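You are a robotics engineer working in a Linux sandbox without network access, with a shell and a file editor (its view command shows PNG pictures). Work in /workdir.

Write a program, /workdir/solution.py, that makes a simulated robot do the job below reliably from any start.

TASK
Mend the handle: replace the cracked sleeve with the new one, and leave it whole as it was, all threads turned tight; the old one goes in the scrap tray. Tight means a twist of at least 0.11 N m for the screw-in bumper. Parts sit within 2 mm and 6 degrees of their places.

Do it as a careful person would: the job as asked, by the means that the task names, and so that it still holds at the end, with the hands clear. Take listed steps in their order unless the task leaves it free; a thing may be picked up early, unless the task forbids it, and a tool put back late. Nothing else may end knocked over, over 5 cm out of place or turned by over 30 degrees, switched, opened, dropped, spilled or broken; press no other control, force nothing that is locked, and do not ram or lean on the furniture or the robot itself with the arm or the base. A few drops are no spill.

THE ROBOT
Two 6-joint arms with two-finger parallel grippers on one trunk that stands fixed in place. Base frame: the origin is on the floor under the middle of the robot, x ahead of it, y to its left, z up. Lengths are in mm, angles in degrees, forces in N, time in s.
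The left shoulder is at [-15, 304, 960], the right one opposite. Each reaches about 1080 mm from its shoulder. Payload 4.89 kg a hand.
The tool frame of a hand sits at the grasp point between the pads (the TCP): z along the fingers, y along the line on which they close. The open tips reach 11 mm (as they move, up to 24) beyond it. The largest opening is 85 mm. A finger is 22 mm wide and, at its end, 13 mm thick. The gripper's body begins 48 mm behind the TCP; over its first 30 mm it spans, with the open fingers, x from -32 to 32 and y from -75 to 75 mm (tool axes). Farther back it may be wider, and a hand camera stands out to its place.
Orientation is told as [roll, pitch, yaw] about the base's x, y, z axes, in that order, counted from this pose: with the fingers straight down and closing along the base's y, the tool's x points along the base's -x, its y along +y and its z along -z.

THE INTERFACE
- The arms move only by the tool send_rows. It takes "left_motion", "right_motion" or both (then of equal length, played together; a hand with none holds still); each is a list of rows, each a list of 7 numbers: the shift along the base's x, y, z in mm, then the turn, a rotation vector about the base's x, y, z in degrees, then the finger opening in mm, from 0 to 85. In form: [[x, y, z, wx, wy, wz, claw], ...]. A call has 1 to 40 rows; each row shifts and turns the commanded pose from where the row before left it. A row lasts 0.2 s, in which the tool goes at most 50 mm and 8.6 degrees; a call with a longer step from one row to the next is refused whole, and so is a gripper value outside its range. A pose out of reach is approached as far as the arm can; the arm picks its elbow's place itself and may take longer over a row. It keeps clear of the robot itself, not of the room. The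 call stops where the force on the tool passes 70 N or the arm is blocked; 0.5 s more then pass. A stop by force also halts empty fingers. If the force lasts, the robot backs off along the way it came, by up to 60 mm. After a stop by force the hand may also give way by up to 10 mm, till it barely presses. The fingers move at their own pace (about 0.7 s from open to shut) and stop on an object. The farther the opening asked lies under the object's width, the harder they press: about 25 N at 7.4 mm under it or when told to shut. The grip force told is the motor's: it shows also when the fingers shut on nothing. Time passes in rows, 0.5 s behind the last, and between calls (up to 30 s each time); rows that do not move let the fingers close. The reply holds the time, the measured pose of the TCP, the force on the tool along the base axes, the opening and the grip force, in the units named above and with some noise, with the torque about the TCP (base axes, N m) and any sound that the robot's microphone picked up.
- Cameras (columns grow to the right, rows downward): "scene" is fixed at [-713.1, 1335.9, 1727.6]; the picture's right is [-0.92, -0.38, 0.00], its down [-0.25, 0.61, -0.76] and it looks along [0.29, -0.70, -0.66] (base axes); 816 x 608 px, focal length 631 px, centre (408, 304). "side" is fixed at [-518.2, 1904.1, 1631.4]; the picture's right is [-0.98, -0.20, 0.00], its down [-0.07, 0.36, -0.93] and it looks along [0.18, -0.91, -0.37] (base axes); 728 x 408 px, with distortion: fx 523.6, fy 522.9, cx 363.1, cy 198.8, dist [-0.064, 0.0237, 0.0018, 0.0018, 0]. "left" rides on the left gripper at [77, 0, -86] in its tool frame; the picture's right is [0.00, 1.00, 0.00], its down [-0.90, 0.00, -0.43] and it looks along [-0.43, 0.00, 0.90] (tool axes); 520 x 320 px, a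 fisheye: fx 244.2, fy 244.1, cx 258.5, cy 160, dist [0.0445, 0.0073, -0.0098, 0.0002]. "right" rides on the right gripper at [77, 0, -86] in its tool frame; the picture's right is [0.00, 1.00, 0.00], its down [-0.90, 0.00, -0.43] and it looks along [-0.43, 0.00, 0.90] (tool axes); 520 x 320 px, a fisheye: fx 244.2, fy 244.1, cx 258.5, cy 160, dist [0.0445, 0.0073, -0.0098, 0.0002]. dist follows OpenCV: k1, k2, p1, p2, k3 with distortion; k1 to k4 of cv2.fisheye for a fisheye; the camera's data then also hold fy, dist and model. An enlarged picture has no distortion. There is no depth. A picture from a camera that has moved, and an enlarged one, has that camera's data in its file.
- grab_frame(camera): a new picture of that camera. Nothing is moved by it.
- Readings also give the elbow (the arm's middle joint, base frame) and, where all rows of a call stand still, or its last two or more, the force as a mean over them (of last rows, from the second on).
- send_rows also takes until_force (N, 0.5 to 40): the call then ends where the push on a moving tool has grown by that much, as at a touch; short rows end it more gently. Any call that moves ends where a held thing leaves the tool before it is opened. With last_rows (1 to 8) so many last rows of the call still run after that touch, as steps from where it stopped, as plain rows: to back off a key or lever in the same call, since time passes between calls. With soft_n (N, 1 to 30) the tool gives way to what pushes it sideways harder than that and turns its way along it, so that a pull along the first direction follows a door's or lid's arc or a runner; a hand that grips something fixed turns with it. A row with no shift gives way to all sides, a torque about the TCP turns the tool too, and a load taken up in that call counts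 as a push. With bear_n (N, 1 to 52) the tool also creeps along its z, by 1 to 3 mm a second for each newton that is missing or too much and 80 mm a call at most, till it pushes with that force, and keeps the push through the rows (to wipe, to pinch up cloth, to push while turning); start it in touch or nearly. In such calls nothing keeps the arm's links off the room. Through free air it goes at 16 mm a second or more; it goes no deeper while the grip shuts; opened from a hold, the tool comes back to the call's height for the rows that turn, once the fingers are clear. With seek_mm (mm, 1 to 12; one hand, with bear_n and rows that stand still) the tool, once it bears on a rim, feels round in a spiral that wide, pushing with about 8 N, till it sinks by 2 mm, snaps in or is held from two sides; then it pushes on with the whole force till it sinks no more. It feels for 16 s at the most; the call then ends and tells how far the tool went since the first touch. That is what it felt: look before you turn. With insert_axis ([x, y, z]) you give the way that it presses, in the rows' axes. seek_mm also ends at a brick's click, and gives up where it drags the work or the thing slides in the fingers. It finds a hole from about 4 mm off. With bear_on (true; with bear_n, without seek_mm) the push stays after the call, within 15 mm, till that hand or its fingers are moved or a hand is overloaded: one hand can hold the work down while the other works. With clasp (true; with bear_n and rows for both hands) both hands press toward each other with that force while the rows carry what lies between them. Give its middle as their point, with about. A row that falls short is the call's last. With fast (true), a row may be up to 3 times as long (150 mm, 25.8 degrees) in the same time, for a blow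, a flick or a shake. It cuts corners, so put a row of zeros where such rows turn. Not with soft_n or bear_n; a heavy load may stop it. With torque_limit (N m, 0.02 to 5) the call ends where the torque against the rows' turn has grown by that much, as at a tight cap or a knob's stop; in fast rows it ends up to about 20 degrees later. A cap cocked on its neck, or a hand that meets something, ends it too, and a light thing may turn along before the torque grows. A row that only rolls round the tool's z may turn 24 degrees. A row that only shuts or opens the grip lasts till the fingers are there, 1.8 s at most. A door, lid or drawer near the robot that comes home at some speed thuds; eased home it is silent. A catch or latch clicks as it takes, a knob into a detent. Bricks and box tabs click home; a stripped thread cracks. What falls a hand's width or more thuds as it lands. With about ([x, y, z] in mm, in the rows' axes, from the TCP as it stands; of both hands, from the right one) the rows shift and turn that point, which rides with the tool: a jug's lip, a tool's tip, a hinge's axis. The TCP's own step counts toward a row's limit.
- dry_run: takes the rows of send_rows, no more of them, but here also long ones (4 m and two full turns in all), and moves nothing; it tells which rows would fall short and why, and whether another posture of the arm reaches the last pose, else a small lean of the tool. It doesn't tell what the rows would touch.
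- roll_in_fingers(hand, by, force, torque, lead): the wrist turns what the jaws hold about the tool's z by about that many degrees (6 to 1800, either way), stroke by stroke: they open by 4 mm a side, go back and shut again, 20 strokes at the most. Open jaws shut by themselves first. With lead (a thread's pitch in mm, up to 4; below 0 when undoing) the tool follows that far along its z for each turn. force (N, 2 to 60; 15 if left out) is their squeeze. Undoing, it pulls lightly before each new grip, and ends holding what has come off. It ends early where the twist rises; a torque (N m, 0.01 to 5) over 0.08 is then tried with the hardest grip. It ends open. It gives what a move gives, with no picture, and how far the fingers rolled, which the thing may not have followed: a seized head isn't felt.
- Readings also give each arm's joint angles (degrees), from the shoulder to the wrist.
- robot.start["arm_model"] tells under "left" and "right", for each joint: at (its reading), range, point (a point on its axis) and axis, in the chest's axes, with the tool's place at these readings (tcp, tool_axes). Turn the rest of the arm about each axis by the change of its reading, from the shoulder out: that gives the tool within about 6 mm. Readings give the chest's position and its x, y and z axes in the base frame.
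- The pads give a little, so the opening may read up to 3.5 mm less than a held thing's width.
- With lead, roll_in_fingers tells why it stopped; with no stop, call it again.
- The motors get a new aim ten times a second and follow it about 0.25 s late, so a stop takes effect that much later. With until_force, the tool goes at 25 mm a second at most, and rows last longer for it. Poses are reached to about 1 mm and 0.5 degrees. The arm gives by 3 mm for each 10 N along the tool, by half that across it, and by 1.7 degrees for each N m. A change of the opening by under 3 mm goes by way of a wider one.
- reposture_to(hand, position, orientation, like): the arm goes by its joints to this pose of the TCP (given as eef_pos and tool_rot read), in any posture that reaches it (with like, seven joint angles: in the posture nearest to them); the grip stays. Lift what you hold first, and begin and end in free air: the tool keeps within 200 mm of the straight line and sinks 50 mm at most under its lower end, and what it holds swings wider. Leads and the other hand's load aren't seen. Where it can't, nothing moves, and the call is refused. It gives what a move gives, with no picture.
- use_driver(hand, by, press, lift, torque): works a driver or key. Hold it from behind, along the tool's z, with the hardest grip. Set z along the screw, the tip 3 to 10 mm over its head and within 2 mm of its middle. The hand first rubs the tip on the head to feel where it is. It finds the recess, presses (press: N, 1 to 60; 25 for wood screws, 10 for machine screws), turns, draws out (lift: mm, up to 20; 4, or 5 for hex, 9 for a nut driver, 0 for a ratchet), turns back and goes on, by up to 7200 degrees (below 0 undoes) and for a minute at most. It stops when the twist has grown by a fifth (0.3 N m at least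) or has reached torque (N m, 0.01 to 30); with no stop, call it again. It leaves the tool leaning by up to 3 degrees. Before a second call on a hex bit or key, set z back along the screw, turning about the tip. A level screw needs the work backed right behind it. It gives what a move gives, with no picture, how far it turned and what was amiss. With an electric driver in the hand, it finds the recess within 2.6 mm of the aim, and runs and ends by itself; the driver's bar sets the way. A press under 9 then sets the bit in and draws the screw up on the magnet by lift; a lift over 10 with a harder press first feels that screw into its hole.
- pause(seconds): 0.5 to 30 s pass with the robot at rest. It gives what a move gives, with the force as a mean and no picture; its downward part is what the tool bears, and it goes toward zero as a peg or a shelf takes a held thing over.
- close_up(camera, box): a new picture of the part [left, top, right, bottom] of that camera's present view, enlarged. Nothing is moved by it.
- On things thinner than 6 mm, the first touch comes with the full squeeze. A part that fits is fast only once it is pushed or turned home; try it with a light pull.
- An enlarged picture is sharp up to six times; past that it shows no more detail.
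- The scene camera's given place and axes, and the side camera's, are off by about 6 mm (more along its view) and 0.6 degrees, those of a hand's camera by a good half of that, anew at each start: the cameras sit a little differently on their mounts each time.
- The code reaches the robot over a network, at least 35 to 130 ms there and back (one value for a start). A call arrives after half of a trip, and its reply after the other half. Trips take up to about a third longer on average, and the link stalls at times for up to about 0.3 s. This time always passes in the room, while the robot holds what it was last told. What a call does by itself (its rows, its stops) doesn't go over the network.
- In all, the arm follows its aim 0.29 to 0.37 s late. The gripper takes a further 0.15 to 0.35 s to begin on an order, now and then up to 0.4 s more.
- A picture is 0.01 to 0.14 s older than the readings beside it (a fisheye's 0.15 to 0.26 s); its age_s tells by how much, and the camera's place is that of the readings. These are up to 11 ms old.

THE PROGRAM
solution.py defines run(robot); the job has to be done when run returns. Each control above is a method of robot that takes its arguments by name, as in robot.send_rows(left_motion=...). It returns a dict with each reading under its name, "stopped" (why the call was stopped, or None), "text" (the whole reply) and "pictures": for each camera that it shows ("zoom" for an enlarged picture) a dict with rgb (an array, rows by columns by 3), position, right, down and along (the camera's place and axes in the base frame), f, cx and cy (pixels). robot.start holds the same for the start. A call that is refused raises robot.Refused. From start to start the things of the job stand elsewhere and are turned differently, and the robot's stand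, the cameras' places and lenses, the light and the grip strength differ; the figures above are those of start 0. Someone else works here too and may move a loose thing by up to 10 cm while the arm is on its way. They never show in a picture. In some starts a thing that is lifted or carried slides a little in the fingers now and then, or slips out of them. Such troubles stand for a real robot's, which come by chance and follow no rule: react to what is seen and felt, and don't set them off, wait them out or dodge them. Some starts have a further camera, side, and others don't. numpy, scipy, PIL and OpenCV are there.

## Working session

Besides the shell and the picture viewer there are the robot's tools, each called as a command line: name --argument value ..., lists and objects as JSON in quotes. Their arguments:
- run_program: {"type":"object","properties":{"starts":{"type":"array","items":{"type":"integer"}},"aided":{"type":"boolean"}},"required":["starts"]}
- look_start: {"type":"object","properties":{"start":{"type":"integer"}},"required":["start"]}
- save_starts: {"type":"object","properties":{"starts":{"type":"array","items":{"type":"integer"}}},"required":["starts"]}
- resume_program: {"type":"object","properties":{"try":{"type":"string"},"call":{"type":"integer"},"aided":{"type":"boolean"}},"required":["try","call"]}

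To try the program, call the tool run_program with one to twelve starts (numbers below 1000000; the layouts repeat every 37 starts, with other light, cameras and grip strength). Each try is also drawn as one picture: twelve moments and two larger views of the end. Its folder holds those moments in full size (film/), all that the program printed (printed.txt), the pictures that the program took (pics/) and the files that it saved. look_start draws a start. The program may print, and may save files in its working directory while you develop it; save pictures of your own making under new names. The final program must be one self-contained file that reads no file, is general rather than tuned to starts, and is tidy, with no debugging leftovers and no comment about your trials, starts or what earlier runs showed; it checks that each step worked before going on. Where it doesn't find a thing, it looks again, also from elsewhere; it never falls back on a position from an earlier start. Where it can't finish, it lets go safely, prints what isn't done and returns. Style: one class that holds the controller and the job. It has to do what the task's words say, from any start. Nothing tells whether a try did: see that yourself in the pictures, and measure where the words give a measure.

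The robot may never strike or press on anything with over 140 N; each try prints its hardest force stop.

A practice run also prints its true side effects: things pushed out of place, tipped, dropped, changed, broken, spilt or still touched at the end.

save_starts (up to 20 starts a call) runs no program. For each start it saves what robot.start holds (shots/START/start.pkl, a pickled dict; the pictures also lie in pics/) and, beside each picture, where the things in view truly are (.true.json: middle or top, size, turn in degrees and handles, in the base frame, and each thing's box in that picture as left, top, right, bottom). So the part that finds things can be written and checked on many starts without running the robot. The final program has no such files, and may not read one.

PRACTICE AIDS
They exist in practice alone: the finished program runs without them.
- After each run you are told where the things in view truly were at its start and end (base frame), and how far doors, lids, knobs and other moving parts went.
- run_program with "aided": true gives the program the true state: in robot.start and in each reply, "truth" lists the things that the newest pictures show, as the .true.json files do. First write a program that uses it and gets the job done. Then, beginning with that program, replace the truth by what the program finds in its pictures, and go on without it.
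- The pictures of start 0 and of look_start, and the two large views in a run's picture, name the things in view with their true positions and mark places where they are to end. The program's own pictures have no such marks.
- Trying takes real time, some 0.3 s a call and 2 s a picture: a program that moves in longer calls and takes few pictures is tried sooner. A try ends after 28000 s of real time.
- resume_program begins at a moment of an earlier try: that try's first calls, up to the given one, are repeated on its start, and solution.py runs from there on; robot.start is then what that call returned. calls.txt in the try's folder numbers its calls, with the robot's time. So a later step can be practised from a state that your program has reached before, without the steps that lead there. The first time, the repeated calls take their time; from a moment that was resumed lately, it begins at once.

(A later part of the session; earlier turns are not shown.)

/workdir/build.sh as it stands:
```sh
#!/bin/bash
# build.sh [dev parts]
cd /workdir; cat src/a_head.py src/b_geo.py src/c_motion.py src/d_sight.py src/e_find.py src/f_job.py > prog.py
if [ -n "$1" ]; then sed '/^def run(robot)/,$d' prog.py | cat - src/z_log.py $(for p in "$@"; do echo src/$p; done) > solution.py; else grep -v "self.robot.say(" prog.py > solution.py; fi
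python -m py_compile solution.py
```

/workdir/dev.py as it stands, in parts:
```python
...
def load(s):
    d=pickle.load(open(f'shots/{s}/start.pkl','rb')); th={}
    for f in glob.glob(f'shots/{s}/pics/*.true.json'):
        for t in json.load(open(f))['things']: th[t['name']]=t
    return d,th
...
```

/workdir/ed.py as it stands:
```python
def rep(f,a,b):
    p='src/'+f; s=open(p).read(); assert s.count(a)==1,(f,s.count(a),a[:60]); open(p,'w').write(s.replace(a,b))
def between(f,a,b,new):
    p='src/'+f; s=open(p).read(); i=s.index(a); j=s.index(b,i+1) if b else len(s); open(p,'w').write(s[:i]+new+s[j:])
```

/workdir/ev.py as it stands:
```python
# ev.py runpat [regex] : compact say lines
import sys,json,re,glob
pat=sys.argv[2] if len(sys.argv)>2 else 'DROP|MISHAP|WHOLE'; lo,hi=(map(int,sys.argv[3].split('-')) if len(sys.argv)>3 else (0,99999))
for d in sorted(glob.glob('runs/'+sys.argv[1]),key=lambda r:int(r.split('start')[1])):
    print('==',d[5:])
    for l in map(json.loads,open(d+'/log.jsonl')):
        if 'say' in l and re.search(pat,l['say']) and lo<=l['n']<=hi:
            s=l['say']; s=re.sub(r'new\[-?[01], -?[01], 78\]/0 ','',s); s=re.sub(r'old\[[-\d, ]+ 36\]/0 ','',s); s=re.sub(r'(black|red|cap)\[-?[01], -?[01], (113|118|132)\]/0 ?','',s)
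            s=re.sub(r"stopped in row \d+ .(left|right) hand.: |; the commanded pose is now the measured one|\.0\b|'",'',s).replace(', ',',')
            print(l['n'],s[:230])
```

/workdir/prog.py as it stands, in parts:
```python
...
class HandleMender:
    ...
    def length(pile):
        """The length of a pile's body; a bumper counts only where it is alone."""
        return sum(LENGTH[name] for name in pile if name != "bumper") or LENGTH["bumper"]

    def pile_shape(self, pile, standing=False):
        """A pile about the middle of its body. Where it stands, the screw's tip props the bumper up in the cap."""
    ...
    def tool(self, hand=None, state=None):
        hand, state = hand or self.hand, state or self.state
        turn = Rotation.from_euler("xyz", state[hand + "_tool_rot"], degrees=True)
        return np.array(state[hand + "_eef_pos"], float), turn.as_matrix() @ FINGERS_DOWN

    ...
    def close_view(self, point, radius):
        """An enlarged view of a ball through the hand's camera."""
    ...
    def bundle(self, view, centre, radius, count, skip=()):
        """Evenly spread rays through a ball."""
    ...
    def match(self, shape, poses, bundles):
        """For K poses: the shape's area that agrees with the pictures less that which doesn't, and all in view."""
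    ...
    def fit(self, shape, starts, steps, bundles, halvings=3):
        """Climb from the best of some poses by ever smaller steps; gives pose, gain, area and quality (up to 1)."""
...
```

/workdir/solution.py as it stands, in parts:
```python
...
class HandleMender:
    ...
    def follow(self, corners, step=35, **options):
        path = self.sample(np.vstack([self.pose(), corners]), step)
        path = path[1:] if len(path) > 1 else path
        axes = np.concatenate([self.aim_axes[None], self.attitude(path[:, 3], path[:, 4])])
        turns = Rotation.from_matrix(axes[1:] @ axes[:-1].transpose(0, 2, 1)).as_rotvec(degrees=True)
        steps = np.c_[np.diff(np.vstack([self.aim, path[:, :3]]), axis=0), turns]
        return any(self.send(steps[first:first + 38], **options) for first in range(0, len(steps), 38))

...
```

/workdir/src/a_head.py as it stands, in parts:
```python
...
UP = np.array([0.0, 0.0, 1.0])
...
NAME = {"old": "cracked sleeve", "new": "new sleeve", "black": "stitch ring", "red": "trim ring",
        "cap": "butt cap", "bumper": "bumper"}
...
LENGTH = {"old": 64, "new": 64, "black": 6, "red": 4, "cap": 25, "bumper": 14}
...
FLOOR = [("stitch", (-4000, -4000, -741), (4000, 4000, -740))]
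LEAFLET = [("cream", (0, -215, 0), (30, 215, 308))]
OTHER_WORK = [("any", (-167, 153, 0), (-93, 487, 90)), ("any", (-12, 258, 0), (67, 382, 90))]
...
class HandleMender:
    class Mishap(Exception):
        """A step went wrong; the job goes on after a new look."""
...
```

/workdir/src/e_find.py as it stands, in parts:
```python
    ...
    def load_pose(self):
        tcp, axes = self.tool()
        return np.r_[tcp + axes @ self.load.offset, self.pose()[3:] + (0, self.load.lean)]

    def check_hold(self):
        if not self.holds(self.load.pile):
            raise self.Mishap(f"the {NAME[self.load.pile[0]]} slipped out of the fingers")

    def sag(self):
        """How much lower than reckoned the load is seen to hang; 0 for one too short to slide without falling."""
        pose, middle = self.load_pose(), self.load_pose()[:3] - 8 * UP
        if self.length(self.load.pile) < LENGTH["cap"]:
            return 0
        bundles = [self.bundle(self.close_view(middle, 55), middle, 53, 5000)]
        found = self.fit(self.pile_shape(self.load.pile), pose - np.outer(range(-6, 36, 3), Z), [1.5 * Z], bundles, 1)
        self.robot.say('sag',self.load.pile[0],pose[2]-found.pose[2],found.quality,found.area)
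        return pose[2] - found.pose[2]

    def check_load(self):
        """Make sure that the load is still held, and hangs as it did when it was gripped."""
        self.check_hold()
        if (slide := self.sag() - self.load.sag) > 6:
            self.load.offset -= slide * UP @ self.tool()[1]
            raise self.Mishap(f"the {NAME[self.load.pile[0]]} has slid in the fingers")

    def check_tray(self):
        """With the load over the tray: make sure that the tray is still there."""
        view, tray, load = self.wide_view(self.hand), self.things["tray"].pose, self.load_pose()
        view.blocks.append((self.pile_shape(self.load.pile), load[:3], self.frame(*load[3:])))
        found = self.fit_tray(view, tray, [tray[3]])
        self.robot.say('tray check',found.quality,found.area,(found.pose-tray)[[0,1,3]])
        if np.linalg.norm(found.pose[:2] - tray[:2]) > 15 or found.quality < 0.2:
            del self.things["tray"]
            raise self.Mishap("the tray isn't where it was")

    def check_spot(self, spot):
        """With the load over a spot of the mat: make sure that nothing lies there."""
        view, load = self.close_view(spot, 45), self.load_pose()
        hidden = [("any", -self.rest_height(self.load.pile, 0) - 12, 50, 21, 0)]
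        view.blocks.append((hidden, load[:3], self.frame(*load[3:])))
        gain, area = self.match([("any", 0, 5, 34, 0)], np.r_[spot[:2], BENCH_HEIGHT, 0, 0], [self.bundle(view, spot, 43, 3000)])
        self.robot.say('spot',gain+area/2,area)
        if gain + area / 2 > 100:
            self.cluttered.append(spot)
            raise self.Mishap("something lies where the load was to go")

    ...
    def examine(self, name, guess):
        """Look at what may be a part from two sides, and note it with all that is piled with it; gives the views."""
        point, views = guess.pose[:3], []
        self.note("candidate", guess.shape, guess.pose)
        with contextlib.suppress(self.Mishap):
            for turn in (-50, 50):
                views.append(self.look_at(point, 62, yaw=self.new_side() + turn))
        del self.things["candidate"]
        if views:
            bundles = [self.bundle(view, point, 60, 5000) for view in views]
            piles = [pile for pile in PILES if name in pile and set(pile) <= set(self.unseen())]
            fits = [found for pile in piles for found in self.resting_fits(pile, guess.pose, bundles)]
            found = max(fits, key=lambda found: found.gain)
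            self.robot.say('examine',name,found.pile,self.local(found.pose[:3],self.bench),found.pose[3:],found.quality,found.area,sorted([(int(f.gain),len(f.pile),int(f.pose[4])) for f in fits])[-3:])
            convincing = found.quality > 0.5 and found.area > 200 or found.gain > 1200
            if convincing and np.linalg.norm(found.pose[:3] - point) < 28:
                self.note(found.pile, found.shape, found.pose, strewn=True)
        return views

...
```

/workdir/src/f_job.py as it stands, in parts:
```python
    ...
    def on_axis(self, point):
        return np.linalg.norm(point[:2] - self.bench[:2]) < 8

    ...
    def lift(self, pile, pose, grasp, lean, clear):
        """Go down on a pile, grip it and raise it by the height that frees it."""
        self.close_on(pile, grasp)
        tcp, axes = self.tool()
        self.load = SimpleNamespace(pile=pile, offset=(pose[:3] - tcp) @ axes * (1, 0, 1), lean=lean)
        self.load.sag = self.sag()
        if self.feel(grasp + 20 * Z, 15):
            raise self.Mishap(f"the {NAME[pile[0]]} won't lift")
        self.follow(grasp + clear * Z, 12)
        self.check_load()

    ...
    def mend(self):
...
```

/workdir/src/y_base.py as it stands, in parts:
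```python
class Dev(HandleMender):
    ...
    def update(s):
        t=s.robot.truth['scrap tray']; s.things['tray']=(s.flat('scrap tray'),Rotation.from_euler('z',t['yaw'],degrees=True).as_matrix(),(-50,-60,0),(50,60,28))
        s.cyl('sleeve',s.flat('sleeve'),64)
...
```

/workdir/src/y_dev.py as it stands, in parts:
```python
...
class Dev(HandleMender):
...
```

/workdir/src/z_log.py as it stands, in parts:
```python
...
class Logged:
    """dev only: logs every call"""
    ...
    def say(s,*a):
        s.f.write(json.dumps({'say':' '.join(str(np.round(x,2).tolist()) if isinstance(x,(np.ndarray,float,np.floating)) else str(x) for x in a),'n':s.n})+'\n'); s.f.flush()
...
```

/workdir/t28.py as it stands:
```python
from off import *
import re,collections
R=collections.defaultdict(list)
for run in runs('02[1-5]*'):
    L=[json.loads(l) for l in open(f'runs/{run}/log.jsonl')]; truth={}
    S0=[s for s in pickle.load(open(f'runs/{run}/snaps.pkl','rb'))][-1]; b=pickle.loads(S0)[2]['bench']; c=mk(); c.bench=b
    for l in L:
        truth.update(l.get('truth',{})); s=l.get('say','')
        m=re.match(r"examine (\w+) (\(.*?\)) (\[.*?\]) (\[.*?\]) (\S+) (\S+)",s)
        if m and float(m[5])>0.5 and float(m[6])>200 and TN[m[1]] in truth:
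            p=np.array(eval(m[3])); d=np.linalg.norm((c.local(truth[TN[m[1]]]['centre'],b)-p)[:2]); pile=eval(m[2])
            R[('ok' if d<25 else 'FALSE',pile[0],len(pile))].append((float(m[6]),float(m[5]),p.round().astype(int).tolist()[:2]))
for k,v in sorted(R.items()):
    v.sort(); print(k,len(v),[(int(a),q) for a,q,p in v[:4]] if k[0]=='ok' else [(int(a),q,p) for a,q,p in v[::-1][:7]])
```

```bash
cd /workdir; cat > e.py <<'EOF'
from ed import *
rep('e_find.py','''            convincing = found.quality > 0.5 and found.area > 200 or found.gain > 1200
''','''            convincing = found.quality > 0.5 and found.area > 300 + 22 * self.length(found.pile) or found.gain > 1200
''')
rep('a_head.py','LEAFLET = [("cream", (0, -215, 0), (30, 215, 308))]','LEAFLET = [("cream", (0, -225, 0), (30, 235, 308))]')
between('e_find.py','    def sag(self):','    def check_tray','''    def check_load(self):
        """Make sure that the load is still held; and, if it is long enough to slide far, that it hasn't."""
        self.check_hold()
        pile, pose = self.load.pile, self.load_pose()
        if self.length(pile) >= LENGTH["cap"]:
            middle = pose[:3] - 8 * UP
            bundles = [self.bundle(self.close_view(middle, 55), middle, 53, 5000)]
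            found = self.fit(self.pile_shape(pile), pose - np.outer(range(0, 33, 3), Z), [1.5 * Z], bundles, 1)
            self.robot.say('sag',pile[0],pose[2]-found.pose[2],found.quality,found.area)
            if found.pose[2] < pose[2] - 12 and found.quality > 0.4:
                self.load.offset += (found.pose - pose)[:3] @ self.tool()[1]
                raise self.Mishap(f"the {NAME[pile[0]]} has slid in the fingers")

''')
rep('f_job.py','''        self.load.sag = self.sag()
''','')
EOF
python e.py; cat > src/y_slide.py <<'EOF'

# dev only: grips too high without knowing, as after a slide
class Slide(Dev):
    def lift(s,pile,pose,grasp,lean,clear):
        key=(pile,s.on_axis(pose)); dz=0
        if key not in s.done and s.length(pile)>20:
            s.done.add(key)
            if s.rng.random()<0.45: dz=s.rng.uniform(3,21); s.robot.say('SLIDE',pile,round(dz))
        Dev.lift(s,pile,pose+dz*Z,grasp+dz*Z,lean,clear-dz)
    def work(s):
        s.rng=np.random.default_rng(int(abs(s.robot.start['left_eef_pos'][0])*10)); s.done=set(); super().work()
def run(robot):
    Slide(Logged(robot)).mend()
EOF
./build.sh y_dev.py y_slide.py; python ev.py '025*' 'MISHAP' | grep -v "has slid" | cut -c1-250
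```

```text
== 025_start2
264 MISHAP take_stock the trim ring is not to be seen tcp [-88,-160,94] 85.3 black[-119,60,3]/0 red[-119,60,8]/0 cap[120,-20,12]/0 bumper[119,-21,26]/0
== 025_start3
== 025_start6
488 MISHAP lift the butt cap slipped out of the fingers tcp [-121,21,68] 25.8 cap[-122,14,12]/0 bumper[-122,15,27]/16
== 025_start11
== 025_start13
288 MISHAP lift the butt cap slipped out of the fingers tcp [-119,-39,69] 25.9 cap[-128,-36,12]/0 bumper[-127,-36,26]/10
494 MISHAP empty_hand the held thing left the tool tcp [-120,-39,111] 22.1 cap[-122,-46,12]/0 bumper[-123,-45,26]/15
553 MISHAP lift the butt cap slipped out of the fingers tcp [-75,-121,68] 26.3 cap[-75,-127,12]/0 bumper[-74,-126,27]/6
577 MISHAP lift the butt cap slipped out of the fingers tcp [-72,-126,70] 23.5 cap[-78,-130,13]/1 bumper[-77,-129,26]/16
== 025_start15
== 025_start16
== 025_start17
432 MISHAP set_down the butt cap slipped out of the fingers tcp [-161,-58,107] 21.6 cap[-166,-62,12]/0 bumper[-165,-61,26]/15
433 MISHAP empty_hand the held thing left the tool tcp [-161,-58,107] 21.6 cap[-166,-62,12]/0 bumper[-165,-61,26]/15
```

```bash
cd /workdir; python ev.py '025_start2' 'examine|guess (red|black)' 185-290 | cut -c1-150 | head -40
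```

```text
== 025_start2
208 examine cap (cap,bumper) [117,-20.99,12.5] [0,0] 0.8 3126.01 [(2333,4,0),(2414,3,0),(2490,2,0)]
208 guess red [-119.52,58,2] [0,0] 0.56 514.59
212 examine red (black,red) [-119.02,58.51,5] [0,0] 0.48 1382.05 [(316,1,90),(349,1,0),(660,2,0)]
212 guess black [111.4,-30.13,15.5] [61.5,90] 0.25 780.37
212 guess black [124.05,-191.06,15.5] [96,90] 0.84 192.27
216 examine black (black,) [133.33,-243.51,15.5] [13.5,90] -0.72 262.39 [(-569,2,0),(-505,1,0),(-188,1,90)]
216 guess black [128.93,115.96,15.5] [75,90] 0.72 141.37
216 guess black [139.96,79.48,15.5] [112.5,90] -0.61 180.96
218 guess red [-116,59,2] [0,0] 0.56 514.59
222 examine red (black,red) [-119.51,59.98,5] [0,0] 0.49 1397.88 [(324,1,90),(460,1,0),(681,2,0)]
222 guess black [-231.57,115.92,15.5] [-16.5,90] 0.74 169.65
226 examine black (black,) [-265.64,129.74,3] [0,0] 0 0 [(-210,2,0),(0,1,0),(0,1,90)]
226 guess black [123.98,-32.6,15.5] [115.5,90] 0.61 163.99
230 examine black (black,) [129.39,-16.08,15.5] [37.5,90] 0.48 321.2 [(24,2,0),(110,1,0),(153,1,90)]
230 guess black [130.96,-30.09,15.5] [111,90] 0.73 118.75
230 guess black [138.93,120.47,15.5] [136.5,90] -0.36 180.96
232 guess red [-121.49,57.49,2] [0,0] 0.8 497.63
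236 examine red (black,red) [-119.5,59.5,5] [0,0] 0.45 1377.53 [(327,1,0),(333,1,90),(625,2,0)]
236 guess black [88.42,-132.98,15.5] [-7.5,90] 0.89 282.74
240 examine black (black,) [86.54,-156.99,15.5] [12,90] -1 325.72 [(-586,2,0),(-572,1,0),(-324,1,90)]
240 guess black [89.88,-127.03,15.5] [-18,90] 0.89 277.09
240 guess black [89.91,-131.99,15.5] [-15,90] 0.92 265.78
240 guess black [88.9,-130.52,15.5] [174,90] 0.93 260.12
242 guess red [-117.5,62.99,2] [0,0] 0.65 508.94
246 examine red (black,red) [-118.98,59.98,5] [0,0] 0.49 1427.29 [(370,1,90),(399,1,0),(701,2,0)]
246 guess red [3,18.52,45.5] [45,90] 0.62 90.48
246 guess red [-13.98,18.93,32] [0,0] 0.41 90.48
246 guess black [-213.91,2.05,15.5] [0,90] 0.42 401.5
250 examine black (black,) [-187.93,5.19,15.5] [90,90] -1 321.2 [(-883,1,0),(-718,2,0),(-320,1,90)]
250 guess black [-213.99,18.03,15.5] [-3,90] 0.4 407.15
250 guess black [-212.5,19.02,15.5] [174,90] 0.38 418.46
250 guess black [18.06,43.49,3] [0,0] 0.94 45.24
252 guess red [-121.49,61.49,2] [0,0] 0.75 503.28
256 examine red (black,red) [-118.98,59.51,5] [0,0] 0.5 1402.41 [(332,1,90),(447,1,0),(701,2,0)]
256 guess red [-13.45,-3.01,32] [0,0] 0.44 79.17
256 guess red [-15.96,6.98,45.5] [129,90] 0.53 62.2
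256 guess red [-8.44,-0.48,32] [0,0] 0.44 56.55
256 guess black [-44,-172.96,15.5] [96,90] 0.91 248.81
260 examine black (black,) [-70.59,-155.6,3] [0,0] 0.54 22.62 [(-307,1,90),(0,2,0),(12,1,0)]
```

```bash
cd /workdir; sed -i "s/if m and float(m\[5\])>0.5 and float(m\[6\])>200 and/if m and 0.25<float(m[5])<=0.5 and float(m[6])>300+22*c.length(eval(m[2])) and/; s/\[(int(a),q) for a,q,p in v\[:4\]\]/sorted(q for a,q,p in v)/" t28.py; python t28.py
```

```text
('FALSE', 'black', 1) 2 [(574, 0.31, [-18, -206]), (522, 0.36, [-16, -206])]
('FALSE', 'bumper', 1) 12 [(1097, 0.41, [-96, -54]), (1094, 0.44, [-106, -66]), (1085, 0.42, [-96, -57]), (1081, 0.48, [-96, -55]), (1067, 0.39, [-104, -68]), (1054, 0.42, [-96, -56]), (1054, 0.41, [-95, -54])]
('ok', 'black', 1) 1 [0.5]
('ok', 'black', 2) 6 [0.32, 0.45, 0.48, 0.49, 0.49, 0.5]
('ok', 'bumper', 1) 32 [0.35, 0.35, 0.35, 0.36, 0.36, 0.37, 0.37, 0.37, 0.38, 0.38, 0.38, 0.39, 0.39, 0.39, 0.39, 0.4, 0.4, 0.4, 0.4, 0.4, 0.41, 0.41, 0.41, 0.41, 0.41, 0.42, 0.42, 0.42, 0.42, 0.43, 0.43, 0.43]
('ok', 'cap', 1) 26 [0.28, 0.28, 0.29, 0.3, 0.3, 0.3, 0.3, 0.3, 0.31, 0.31, 0.33, 0.34, 0.35, 0.35, 0.36, 0.36, 0.36, 0.36, 0.37, 0.37, 0.38, 0.47, 0.47, 0.48, 0.48, 0.48]
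('ok', 'cap', 2) 11 [0.27, 0.27, 0.31, 0.31, 0.31, 0.32, 0.32, 0.32, 0.33, 0.34, 0.42]
('ok', 'old', 1) 3 [0.46, 0.48, 0.48]
```

```bash
cd /workdir; python ev.py '023_start14' 'examine bumper|MISHAP|STAGE|hover' 340-725 | cut -c1-175 | awk 'NR<8 || NR>24' | head -20; python showlog.py 023_start14 . b 700-703 | cut -c1-200
```

```text
== 023_start14
346 examine bumper (bumper,) [-132.5,48.5,13.66] [84,77] 0.53 1339.07 [(291,1,180),(713,1,77)]
349 hover (cap,) 0.79 988.82 [-0.75,-2.5,0] [-5.26,0]
373 hover (bumper,) 0.74 654.24 [0.75,-0.25,11.5] [-96,-20]
374 hover (bumper,) 0.74 654.24 [0,-0.25,0.5] [-96,-20]
430 STAGE bumper bumper[-120,-40,26]/0
442 examine bumper (bumper,) [-104,-49.5,13.66] [0,77] 0.07 1266.69 [(-26,1,180),(83,1,77)]
517 MISHAP pick_up the bumper isnt where it was tcp [-108,-53,82] 64.7 bumper[-120,-40,26]/0
529 examine bumper (bumper,) [-113,-46,7] [0,180] -0.08 1538.12 [(-201,1,77),(-123,1,180)]
533 examine bumper (bumper,) [-112.5,-47,7] [0,180] -0.08 1531.34 [(-198,1,77),(-124,1,180)]
539 examine bumper (bumper,) [-115,-47.5,7] [0,180] -0.11 1422.76 [(-250,1,77),(-158,1,180)]
545 examine bumper (bumper,) [-114.5,-48.5,7] [0,180] -0.03 1490.62 [(-48,1,77),(-45,1,180)]
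549 examine bumper (bumper,) [-125.5,-63.5,13.66] [231,77] 0.02 1262.17 [(-113,1,180),(30,1,77)]
553 examine bumper (bumper,) [-275.5,-72,13.66] [28.5,77] 0.18 1397.88 [(-366,1,180),(255,1,77)]
557 examine bumper (bumper,) [-275,-68,13.66] [24,77] 0.18 1339.07 [(-90,1,180),(245,1,77)]
563 examine bumper (bumper,) [-115.5,-48,7] [0,180] -0.06 1533.6 [(-152,1,77),(-98,1,180)]
567 examine bumper (bumper,) [-113.5,-48,7] [0,180] -0.07 1529.08 [(-181,1,77),(-102,1,180)]
573 examine bumper (bumper,) [-126.5,-77,13.66] [78,77] 0.14 1248.59 [(-117,1,180),(169,1,77)]
577 examine bumper (bumper,) [-123.5,-66,13.66] [237,77] 0.06 1160.38 [(-94,1,180),(70,1,77)]
581 examine bumper (bumper,) [-96,144,13.66] [102,77] -0.77 275.96 [(-551,1,180),(-211,1,77)]
700 take_stock [7,-65.32,-48.27,14.4,-3.35,19.51,-29.99,85] t1320 p 592.8,-422.1,1010.2 y-5 F 0.4,0.4,0.3 T0 g84.8/0 |b 563,-401,766 y15
701 take_stock grab |b 563,-401,766 y15
  # 701 verify tray 0.84 11056.68 [-1.0, 1.0]
  # 701 verify ('old',) 0.59 1736.75 [0.0, 1.0]
  # 701 guess bumper [-114.5, -38.0, 7.0] [0.0, 180.0] 0.7 520.25
702 examine [10,-55.13,25.3,-178.49,-1.79,-19.92,-0,85] t1324 p 538.2,-395.5,831 y-5 F 0.2,-1.2,-0.3 T-0.02 g84.8/0 |b 563,-401,766 y15
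703 examine clos box=[175, 67, 342, 234] |b 563,-401,766 y15
```

```bash
cd /workdir; sed -i 's/convincing = found.quality > 0.5 and/convincing = found.quality > 0.42 and/' src/e_find.py; ./build.sh y_dev.py y_slide.py
```

```text
(no output)
```

run_program --starts '[2,3,6,11,15,16]' --aided true

```text
start 2: the program ran to its end; ended at 552 s after 249 calls; force stops 0; side effects: none; picture: runs/026_start2/film.png
truly, at the start (base frame, mm): sleeve middle [926.0, -356.0, 772.0], turned 112.0 degrees; cream butt cap middle [783.0, -310.0, 872.0], turned -90.0 degrees; screw-in bumper middle [783.0, -310.0, 875.0], turned -90.0 degrees; cracked sleeve middle [783.0, -310.0, 818.0], turned -90.0 degrees; scrap tray top [697.0, -398.0, 744.0], turned -50.0 degrees
truly, at the end (base frame, mm): sleeve middle [783.0, -310.0, 818.0], turned 111.0 degrees; black stitch ring middle [783.0, -310.0, 853.0], turned -88.0 degrees; red trim ring middle [783.0, -310.0, 858.0], turned -88.0 degrees; cream butt cap middle [783.0, -310.0, 872.0], turned -83.0 degrees; screw-in bumper middle [783.0, -310.0, 875.0], turned 126.0 degrees; cracked sleeve middle [700.0, -389.0, 760.0], turned -4.0 degrees; scrap tray top [697.0, -398.0, 744.0], turned -50.0 degrees; scrap tray middle [697.0, -398.0, 754.0], turned -50.0 degrees; red joint protector middle [653.0, -125.0, 774.0], turned -90.0 degrees; nickel joint pin middle [653.0, -71.0, 788.0], turned -90.0 degrees; handle leaflet middle [1089.0, -416.0, 873.0], turned -87.0 degrees; brass joint ring middle [653.0, -17.0, 760.0], turned -90.0 degrees
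Looking again, as the cracked sleeve has slid in the fingers.
Looking again, as something lies where the load was to go.
Looking again, as something lies where the load was to go.
Looking again, as something lies where the load was to go.
Looking again, as something lies where the load was to go.
Looking again, as something lies where the load was to go.
Looking again, as something lies where the load was to go.
The handle is mended and the cracked sleeve is in the tray.

start 3: the program ran to its end; ended at 785 s after 352 calls; force stops 0; side effects: none; picture: runs/026_start3/film.png
truly, at the start (base frame, mm): sleeve middle [981.0, 225.0, 772.0], turned -177.0 degrees; black stitch ring middle [808.0, 370.0, 853.0], turned -45.0 degrees; red trim ring middle [808.0, 370.0, 858.0], turned -45.0 degrees; cream butt cap middle [808.0, 370.0, 872.0], turned -45.0 degrees; screw-in bumper middle [808.0, 370.0, 875.0], turned -45.0 degrees; cracked sleeve middle [808.0, 370.0, 818.0], turned -45.0 degrees; scrap tray top [734.0, 211.0, 744.0], turned -133.0 degrees; nickel joint pin middle [547.0, 447.0, 788.0], turned -45.0 degrees; brass joint ring middle [509.0, 485.0, 760.0], turned -45.0 degrees; black joint ring middle [471.0, 523.0, 760.0], turned -45.0 degrees; cream joint collar middle [433.0, 561.0, 766.0], turned -45.0 degrees; red joint protector middle [585.0, 409.0, 774.0], turned -45.0 degrees; joint parts board middle [490.0, 504.0, 755.0], turned -45.0 degrees; purple stitch ring middle [395.0, 600.0, 761.0], turned -45.0 degrees; scrap tray middle [734.0, 211.0, 754.0], turned -133.0 degrees; pin joint leaflet middle [772.0, 807.0, 873.0], turned -45.0 degrees
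truly, at the end (base frame, mm): sleeve middle [808.0, 370.0, 818.0], turned -179.0 degrees; black stitch ring middle [808.0, 370.0, 853.0], turned -40.0 degrees; red trim ring middle [809.0, 370.0, 858.0], turned -40.0 degrees; cream butt cap middle [809.0, 370.0, 872.0], turned -41.0 degrees; screw-in bumper middle [808.0, 370.0, 875.0], turned 115.0 degrees; cracked sleeve middle [732.0, 209.0, 776.0], turned -43.0 degrees; scrap tray top [734.0, 211.0, 744.0], turned -133.0 degrees; scrap tray middle [734.0, 211.0, 754.0], turned -133.0 degrees; red joint protector middle [585.0, 409.0, 774.0], turned -45.0 degrees; nickel joint pin middle [547.0, 447.0, 788.0], turned -45.0 degrees; handle leaflet middle [1086.0, 501.0, 873.0], turned -46.0 degrees; brass joint ring middle [509.0, 485.0, 760.0], turned -45.0 degrees
The handle is mended and the cracked sleeve is in the tray.

start 6: the program ran to its end; ended at 577 s after 267 calls; force stops 0; side effects: none; picture: runs/026_start6/film.png
truly, at the start (base frame, mm): sleeve middle [638.0, -435.0, 772.0], turned -123.0 degrees; cream butt cap middle [733.0, -360.0, 872.0], turned -90.0 degrees; screw-in bumper middle [733.0, -360.0, 875.0], turned -90.0 degrees; cracked sleeve middle [733.0, -360.0, 818.0], turned -90.0 degrees; scrap tray top [763.0, -500.0, 744.0], turned -90.0 degrees; nickel joint pin middle [603.0, -121.0, 788.0], turned -90.0 degrees; brass joint ring middle [603.0, -67.0, 760.0], turned -90.0 degrees; black joint ring middle [603.0, -13.0, 760.0], turned -90.0 degrees; cream joint collar middle [603.0, 41.0, 766.0], turned -90.0 degrees; red joint protector middle [603.0, -175.0, 774.0], turned -90.0 degrees; joint parts board middle [603.0, -40.0, 755.0], turned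 -90.0 degrees; purple stitch ring middle [603.0, 95.0, 761.0], turned -90.0 degrees
truly, at the end (base frame, mm): sleeve middle [733.0, -360.0, 818.0], turned -122.0 degrees; black stitch ring middle [733.0, -360.0, 853.0], turned -86.0 degrees; red trim ring middle [733.0, -360.0, 858.0], turned -87.0 degrees; cream butt cap middle [733.0, -360.0, 872.0], turned -78.0 degrees; screw-in bumper middle [733.0, -360.0, 875.0], turned 138.0 degrees; cracked sleeve middle [762.0, -501.0, 776.0], turned -30.0 degrees; scrap tray top [763.0, -500.0, 744.0], turned -90.0 degrees; scrap tray middle [763.0, -500.0, 754.0], turned -90.0 degrees; red joint protector middle [603.0, -175.0, 774.0], turned -90.0 degrees; nickel joint pin middle [603.0, -121.0, 788.0], turned -90.0 degrees; handle leaflet middle [987.0, -464.0, 873.0], turned -94.0 degrees; brass joint ring middle [603.0, -67.0, 760.0], turned -90.0 degrees; black joint ring middle [603.0, -13.0, 760.0], turned -90.0 degrees; cream joint collar middle [603.0, 41.0, 766.0], turned -90.0 degrees; joint parts board middle [603.0, -40.0, 755.0], turned -90.0 degrees; purple stitch ring middle [603.0, 95.0, 761.0], turned -90.0 degrees
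Looking again, as the stitch ring has slid in the fingers.
The handle is mended and the cracked sleeve is in the tray.

start 11: the program ran to its end; ended at 635 s after 316 calls; force stops 0; side effects: none; picture: runs/026_start11/film.png
truly, at the start (base frame, mm): sleeve middle [757.0, 166.0, 772.0], turned -109.0 degrees; cream butt cap middle [808.0, 370.0, 872.0], turned -45.0 degrees; screw-in bumper middle [808.0, 370.0, 875.0], turned -45.0 degrees; cracked sleeve middle [808.0, 370.0, 818.0], turned -45.0 degrees; scrap tray top [928.0, 292.0, 744.0], turned -45.0 degrees; nickel joint pin middle [547.0, 447.0, 788.0], turned -45.0 degrees; red joint protector middle [585.0, 409.0, 774.0], turned -45.0 degrees; brass joint ring middle [509.0, 485.0, 760.0], turned -45.0 degrees; black joint ring middle [471.0, 523.0, 760.0], turned -45.0 degrees; cream joint collar middle [433.0, 562.0, 766.0], turned -45.0 degrees; joint parts board middle [490.0, 504.0, 755.0], turned -45.0 degrees
truly, at the end (base frame, mm): sleeve middle [808.0, 370.0, 818.0], turned -109.0 degrees; black stitch ring middle [808.0, 370.0, 853.0], turned -43.0 degrees; red trim ring middle [808.0, 370.0, 858.0], turned -38.0 degrees; cream butt cap middle [808.0, 370.0, 872.0], turned -41.0 degrees; screw-in bumper middle [808.0, 370.0, 875.0], turned -178.0 degrees; cracked sleeve middle [929.0, 290.0, 776.0], turned -43.0 degrees; scrap tray top [928.0, 292.0, 744.0], turned -45.0 degrees; scrap tray middle [928.0, 292.0, 754.0], turned -45.0 degrees; red joint protector middle [585.0, 409.0, 774.0], turned -45.0 degrees; nickel joint pin middle [547.0, 447.0, 788.0], turned -45.0 degrees; handle leaflet middle [1080.0, 494.0, 873.0], turned -47.0 degrees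; brass joint ring middle [509.0, 485.0, 760.0], turned -45.0 degrees
The handle is mended and the cracked sleeve is in the tray.

start 15: the program ran to its end; ended at 565 s after 256 calls; force stops 0; side effects: none; picture: runs/026_start15/film.png
truly, at the start (base frame, mm): sleeve middle [952.0, 109.0, 772.0], turned 54.0 degrees; black stitch ring middle [879.0, 299.0, 853.0], turned -45.0 degrees; cream butt cap middle [879.0, 299.0, 872.0], turned -45.0 degrees; screw-in bumper middle [879.0, 299.0, 875.0], turned -45.0 degrees; cracked sleeve middle [879.0, 299.0, 818.0], turned -45.0 degrees; scrap tray top [815.0, 162.0, 744.0], turned 168.0 degrees; nickel joint pin middle [618.0, 376.0, 788.0], turned -45.0 degrees; brass joint ring middle [580.0, 414.0, 760.0], turned -45.0 degrees; black joint ring middle [542.0, 453.0, 760.0], turned -45.0 degrees; cream joint collar middle [503.0, 491.0, 766.0], turned -45.0 degrees; red joint protector middle [656.0, 338.0, 774.0], turned -45.0 degrees; joint parts board middle [561.0, 433.0, 755.0], turned -45.0 degrees; purple stitch ring middle [465.0, 529.0, 761.0], turned -45.0 degrees
truly, at the end (base frame, mm): sleeve middle [879.0, 299.0, 818.0], turned 49.0 degrees; black stitch ring middle [879.0, 299.0, 853.0], turned -75.0 degrees; red trim ring middle [879.0, 299.0, 858.0], turned -75.0 degrees; cream butt cap middle [879.0, 299.0, 872.0], turned -43.0 degrees; screw-in bumper middle [879.0, 299.0, 875.0], turned 176.0 degrees; cracked sleeve middle [818.0, 157.0, 776.0], turned -44.0 degrees; scrap tray top [815.0, 162.0, 744.0], turned 169.0 degrees; scrap tray middle [815.0, 162.0, 754.0], turned 169.0 degrees; red joint protector middle [656.0, 338.0, 774.0], turned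 -45.0 degrees; nickel joint pin middle [618.0, 376.0, 788.0], turned -45.0 degrees; handle leaflet middle [1147.0, 433.0, 873.0], turned -45.0 degrees; brass joint ring middle [580.0, 414.0, 760.0], turned -45.0 degrees
Looking again, as the stitch ring has slid in the fingers.
The handle is mended and the cracked sleeve is in the tray.

start 16: the program ran to its end; ended at 654 s after 281 calls; force stops 0; side effects: none; picture: runs/026_start16/film.png
truly, at the start (base frame, mm): sleeve middle [694.0, 230.0, 772.0], turned -20.0 degrees; black stitch ring middle [844.0, 264.0, 853.0], turned -45.0 degrees; cream butt cap middle [844.0, 264.0, 872.0], turned -45.0 degrees; screw-in bumper middle [844.0, 264.0, 875.0], turned -45.0 degrees; cracked sleeve middle [844.0, 264.0, 818.0], turned -45.0 degrees; scrap tray top [937.0, 128.0, 744.0], turned -139.0 degrees; nickel joint pin middle [583.0, 341.0, 788.0], turned -45.0 degrees; black joint ring middle [506.0, 417.0, 760.0], turned -45.0 degrees; cream joint collar middle [468.0, 455.0, 766.0], turned -45.0 degrees; brass joint ring middle [544.0, 379.0, 760.0], turned -45.0 degrees; red joint protector middle [621.0, 303.0, 774.0], turned -45.0 degrees; joint parts board middle [525.0, 398.0, 755.0], turned -45.0 degrees; purple stitch ring middle [430.0, 494.0, 761.0], turned -45.0 degrees
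truly, at the end (base frame, mm): sleeve middle [844.0, 264.0, 818.0], turned -29.0 degrees; black stitch ring middle [843.0, 264.0, 853.0], turned -45.0 degrees; red trim ring middle [843.0, 264.0, 858.0], turned -45.0 degrees; cream butt cap middle [843.0, 264.0, 872.0], turned -45.0 degrees; screw-in bumper middle [844.0, 264.0, 875.0], turned 167.0 degrees; cracked sleeve middle [937.0, 130.0, 776.0], turned -60.0 degrees; scrap tray top [937.0, 128.0, 744.0], turned -139.0 degrees; scrap tray middle [937.0, 128.0, 754.0], turned -139.0 degrees; red joint protector middle [621.0, 303.0, 774.0], turned -45.0 degrees; nickel joint pin middle [583.0, 341.0, 788.0], turned -45.0 degrees; handle leaflet middle [1104.0, 380.0, 873.0], turned -49.0 degrees; brass joint ring middle [544.0, 379.0, 760.0], turned -45.0 degrees
Looking again, as the cracked sleeve has slid in the fingers.
The handle is mended and the cracked sleeve is in the tray.
```

```bash
cd /workdir; python ev.py '026_start2' 'SLIDE|MISHAP|^sag|ERR load|^spot|set down|examine' 85-190 | cut -c1-200 | head -60; python ev.py '026*' 'SLIDE' | tr '\n' ' '
```

```text
== 026_start2
85 SLIDE (old,) 16
95 sag old 17.25 0.76 1454.32
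95 MISHAP lift the cracked sleeve has slid in the fingers tcp [-0,-0,209] 31.2 new[144,-45,32]/0 old[1,-1,173]/2 black[-120,60,3]/0 red[-120,60,8]/0 cap[-120,60,22]/0 bumper[-119,61,26]/0
98 sag old -0.75 0.59 1846.13
98 ERR load old [-9.68,-0.13,5.58] tilt 30
99 spot [616.25] [1791.05]
99 MISHAP set_down something lies where the load was to go tcp [120,61,120] 29.8 new[144,-45,32]/0 old[114,65,90]/30 black[-120,60,3]/0 red[-120,60,8]/0 cap[-120,60,22]/0 bumper[-119,61,26]/0
102 sag old -1.5 0.78 1876.14
102 ERR load old [-8.91,-0.56,6.32] tilt 30
103 spot [566.51] [1734.9]
103 MISHAP set_down something lies where the load was to go tcp [-162,-2,120] 29.8 new[144,-45,32]/0 old[-168,1,90]/30 black[-120,60,3]/0 red[-120,60,8]/0 cap[-120,60,22]/0 bumper[-119,61,26]/0
106 sag old -3 0.76 1916.73
106 ERR load old [-8.79,1.35,6.38] tilt 30
107 spot [546.16] [1862.69]
107 MISHAP set_down something lies where the load was to go tcp [81,-20,120] 29.8 new[144,-45,32]/0 old[74,-18,91]/30 black[-120,60,3]/0 red[-120,60,8]/0 cap[-120,60,22]/0 bumper[-119,61,26]/0
110 sag old -4.5 0.76 1950.27
110 ERR load old [-8.48,0.3,6.41] tilt 30
111 spot [471] [1723.28]
111 MISHAP set_down something lies where the load was to go tcp [80,-101,118] 29.8 new[144,-45,32]/0 old[79,-107,89]/30 black[-120,60,3]/0 red[-120,60,8]/0 cap[-120,60,22]/0 bumper[-119,61,26]/0
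114 sag old -0.75 0.77 1842.6
114 ERR load old [-9.26,-0.9,6.25] tilt 30
115 spot [640.38] [1638.08]
115 MISHAP set_down something lies where the load was to go tcp [-59,77,117] 29.8 new[144,-45,32]/0 old[-60,70,89]/30 black[-120,60,3]/0 red[-120,60,8]/0 cap[-120,60,22]/0 bumper[-119,61,26]/0
118 sag old -3.75 0.79 1920.26
118 ERR load old [-9.76,-0.5,7.99] tilt 30
119 spot [537.94] [1603.23]
119 MISHAP set_down something lies where the load was to go tcp [38,80,118] 29.8 new[144,-45,32]/0 old[38,73,91]/30 black[-120,60,3]/0 red[-120,60,8]/0 cap[-120,60,22]/0 bumper[-119,61,26]/0
122 sag old 0 0.75 1832.01
122 ERR load old [-10.38,0.11,5.37] tilt 30
124 set down -5.41
135 examine old (old,) [-80.93,-79.01,19.5] [85.5,90] 0.7 4157.46 [(-189,1,0),(2904,1,90)]
139 examine cap (black,red,cap,bumper) [-122,59.51,17.5] [0,0] 0.75 3254.94 [(2226,2,0),(2264,3,0),(2451,4,0)]
149 sag new 3.75 0.72 2003.21
149 ERR load new [0.35,-0.12,1.7] tilt 0
151 sag new 3.75 0.5 2012.04
151 ERR load new [0.76,0.31,0.1] tilt 0
181 sag black -3 0.63 1854.96
181 ERR load black [1.68,-0.12,2] tilt 0
183 sag black -2.25 0.69 1817.9
183 ERR load black [2.07,-0.33,2.6] tilt 0
== 026_start2 85 SLIDE (old,) 16 == 026_start3 146 SLIDE (black,red,cap,bumper) 11 == 026_start6 142 SLIDE (black,red,cap,bumper) 19 == 026_start11 143 SLIDE (black,red,cap,bumper) 8 == 026_start15 66 SLIDE (black,red,cap,bumper) 21 180 SLIDE (cap,bumper) 8 == 026_start16 70 SLIDE (black,red,cap,bumper) 3 115 SLIDE (old,) 9 
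```

```bash
cd /workdir; cat > e.py <<'EOF'
from ed import *
rep('e_find.py','''                self.load.offset += (found.pose - pose)[:3] @ self.tool()[1]
''','''                self.load.offset += (found.pose - pose)[:3] @ self.tool()[1]
                self.follow(self.pose() + pose - found.pose, 12)
''')
rep('e_find.py','''        if gain + area / 2 > 100:
''','''        if gain + area / 2 > 100 and len(self.cluttered) < 4:
''')
EOF
python e.py; ./build.sh; awk 'length>120 {print FILENAME": "FNR": "length}' solution.py | wc -l;  awk 'length>120 {print FNR": "$0}' solution.py; python -m pyflakes solution.py 2>&1 | head; for c in $(grep -oE "^[A-Z_]+(, [A-Z_]+)* =" solution.py | tr -d ',='); do n=$(grep -cw $c solution.py); [ $n -lt 2 ] && echo unused $c; done; for m in $(grep -oP "def \K\w+" solution.py); do n=$(grep -c "\.$m\b" solution.py); [ $n -lt 1 ] && echo unused $m; done; wc solution.py
```

```text
11
256:             hand = np.vstack([hand, np.c_[self.load.offset + np.outer(np.linspace(-ends[0], ends[1], 4), axis), [16] * 4]])
509:                     ripple = 2 * np.abs((bright - bright.mean(1, keepdims=True)) @ np.exp(1j * STITCHES * turn)) / len(turn)
546:         known = [(thing.shape + (MATS + BENCH_TOP + FLOOR) * (key == "fixtures"), thing.pose[:3], self.frame(*thing.pose[3:]))
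626:         bundles = [self.bundle(view, self.on_bench([160, -110, 0]), 170, 6000, skip=self.things.keys() - {"fixtures", "handle"})]
740:         poses = [[*head[:2], BENCH_HEIGHT + TENON_TOP, heading, lean] for heading in range(0, 360, 30) for lean in (8, 18)]
784:         gain, area = self.match([("any", 0, 5, 34, 0)], np.r_[spot[:2], BENCH_HEIGHT, 0, 0], [self.bundle(view, spot, 43, 3000)])
1037:         costs = 0.15 * np.linalg.norm(spots - self.on_bench([-20, -40, 0]), axis=1) - np.minimum(self.thing_distance(spots), 75)
1104:         grasp = np.r_[self.bench[:3] + (HEAD_SEAT + LENGTH["bumper"] + max(self.undone, 0) + 12) * UP, self.ahead + yaw, 0]
1160:         """Move a pile to a free spot, a quarter turn nearer to upright where that can be done; False if it can't be had."""
1199:         if not any(self.turn_up(other) for other in sorted(gaps, key=gaps.get) if gaps[other] < 65 and other != ("old",)):
1257:                   *((f"the {NAME[name]} isn't fitted", self.fitted[:k + 1] == MENDED[:k + 1]) for k, name in enumerate(MENDED)),
python3.13: No module named pyflakes
unused LEAN
unused __init__
unused passable
unused slab
unused barrel
unused misses
unused run
 1273  8078 67330 solution.py
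```

```bash
cd /workdir; cat > t29.py <<'EOF'
import json,glob,re,numpy as np
U=[];Q=[];G=[]
for d in sorted(glob.glob('runs/02[1-6]*')):
    L=[json.loads(l) for l in open(d+'/log.jsonl')]; truth={}
    for l in L:
        truth.update(l.get('truth',{})); s=l.get('say','')
        m=re.match(r"inspect (\(.*?\)) (\S+) (\S+)",s)
        if m and 'bumper' in m[1]:
            z=truth['screw-in bumper']['centre'][2]-874.7; U.append((round(z),float(m[2])-z))
        m=re.match(r"sag (\w+) (\S+) (\S+)",s)
        if m and d[5:8] in('024','026'): G.append(float(m[2]))
U=np.array(U)
for z in np.unique(U[:,0]): e=U[U[:,0]==z,1]; print(z,len(e),e.mean().round(1),e.std().round(1),e.min().round(1),e.max().round(1))
print(np.histogram(G,np.arange(-9,24,3)))
EOF
python t29.py
```

```text
0.0 65 -0.3 0.2 -1.0 0.2
9.0 48 0.4 0.6 -1.0 1.7
21.0 1 7.0 0.0 7.0 7.0
23.0 1 -7.5 0.0 -7.5 -7.5
(array([ 2,  4, 41, 41, 18,  9,  4,  3,  4,  3]), array([-9, -6, -3,  0,  3,  6,  9, 12, 15, 18, 21]))
```

```bash
cd /workdir; grep -h -o '"say": "inspect ([^)]*bumper.) [123][0-9][^"]*", "n": [0-9]*' -r runs/02[1-6]*/log.jsonl -H | cut -c1-170; grep -l askew runs/02[1-6]*/log.jsonl | wc -l;  python ev.py '02[1-6]*' 'askew' | grep -v == | awk '{print $3}' | sort -n | tail -4 | tr '\n' ' '
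```

```text
runs/021_start30/log.jsonl:"say": "inspect ('new', 'black', 'red', 'cap', 'bumper') 10.5 0.89 [0.0, -0.75]", "n": 155
runs/021_start33/log.jsonl:"say": "inspect ('new', 'black', 'red', 'cap', 'bumper') 10.25 0.88 [0.0, -0.5]", "n": 152
runs/022_start3/log.jsonl:"say": "inspect ('new', 'black', 'red', 'cap', 'bumper') 10.5 0.85 [2.0, 1.25]", "n": 154
runs/022_start35/log.jsonl:"say": "inspect ('new', 'black', 'red', 'cap', 'bumper') 10.25 0.91 [-0.25, 1.25]", "n": 150
runs/022_start36/log.jsonl:"say": "inspect ('new', 'black', 'red', 'cap', 'bumper') 10.25 0.89 [-0.5, 1.75]", "n": 160
runs/022_start36/log.jsonl:"say": "inspect ('new', 'black', 'red', 'cap', 'bumper') 28.25 0.62 [1.5, 0.25]", "n": 277
runs/022_start8/log.jsonl:"say": "inspect ('new', 'black', 'red', 'cap', 'bumper') 10.0 0.82 [0.5, -0.5]", "n": 172
runs/022_start8/log.jsonl:"say": "inspect ('new', 'black', 'red', 'cap', 'bumper') 10.0 0.73 [-0.25, 1.0]", "n": 284
runs/023_start4/log.jsonl:"say": "inspect ('new', 'black', 'red', 'cap', 'bumper') 11.0 0.85 [0.25, 0.25]", "n": 160
runs/023_start9/log.jsonl:"say": "inspect ('new', 'black', 'red', 'cap', 'bumper') 10.0 0.8 [0.0, -0.75]", "n": 154
runs/024_start10/log.jsonl:"say": "inspect ('new', 'black', 'red', 'cap', 'bumper') 10.25 0.74 [1.25, 2.0]", "n": 182
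runs/024_start18/log.jsonl:"say": "inspect ('new', 'red', 'cap', 'bumper') 15.75 0.59 [0.25, 0.75]", "n": 207
runs/024_start23/log.jsonl:"say": "inspect ('new', 'black', 'red', 'cap', 'bumper') 10.25 0.92 [1.0, -1.0]", "n": 274
runs/026_start11/log.jsonl:"say": "inspect ('new', 'black', 'red', 'cap', 'bumper') 10.0 0.89 [-0.5, -1.0]", "n": 274
runs/026_start15/log.jsonl:"say": "inspect ('new', 'black', 'red', 'cap', 'bumper') 10.25 0.81 [0.75, 0.75]", "n": 214
runs/026_start3/log.jsonl:"say": "inspect ('new', 'cap', 'bumper') 11.0 0.87 [0.0, -0.5]", "n": 181
runs/026_start3/log.jsonl:"say": "inspect ('new', 'black', 'red', 'cap', 'bumper') 10.0 0.87 [0.75, 0.25]", "n": 309
1
-0.83 -0.81 -0.81 -0.79 
```

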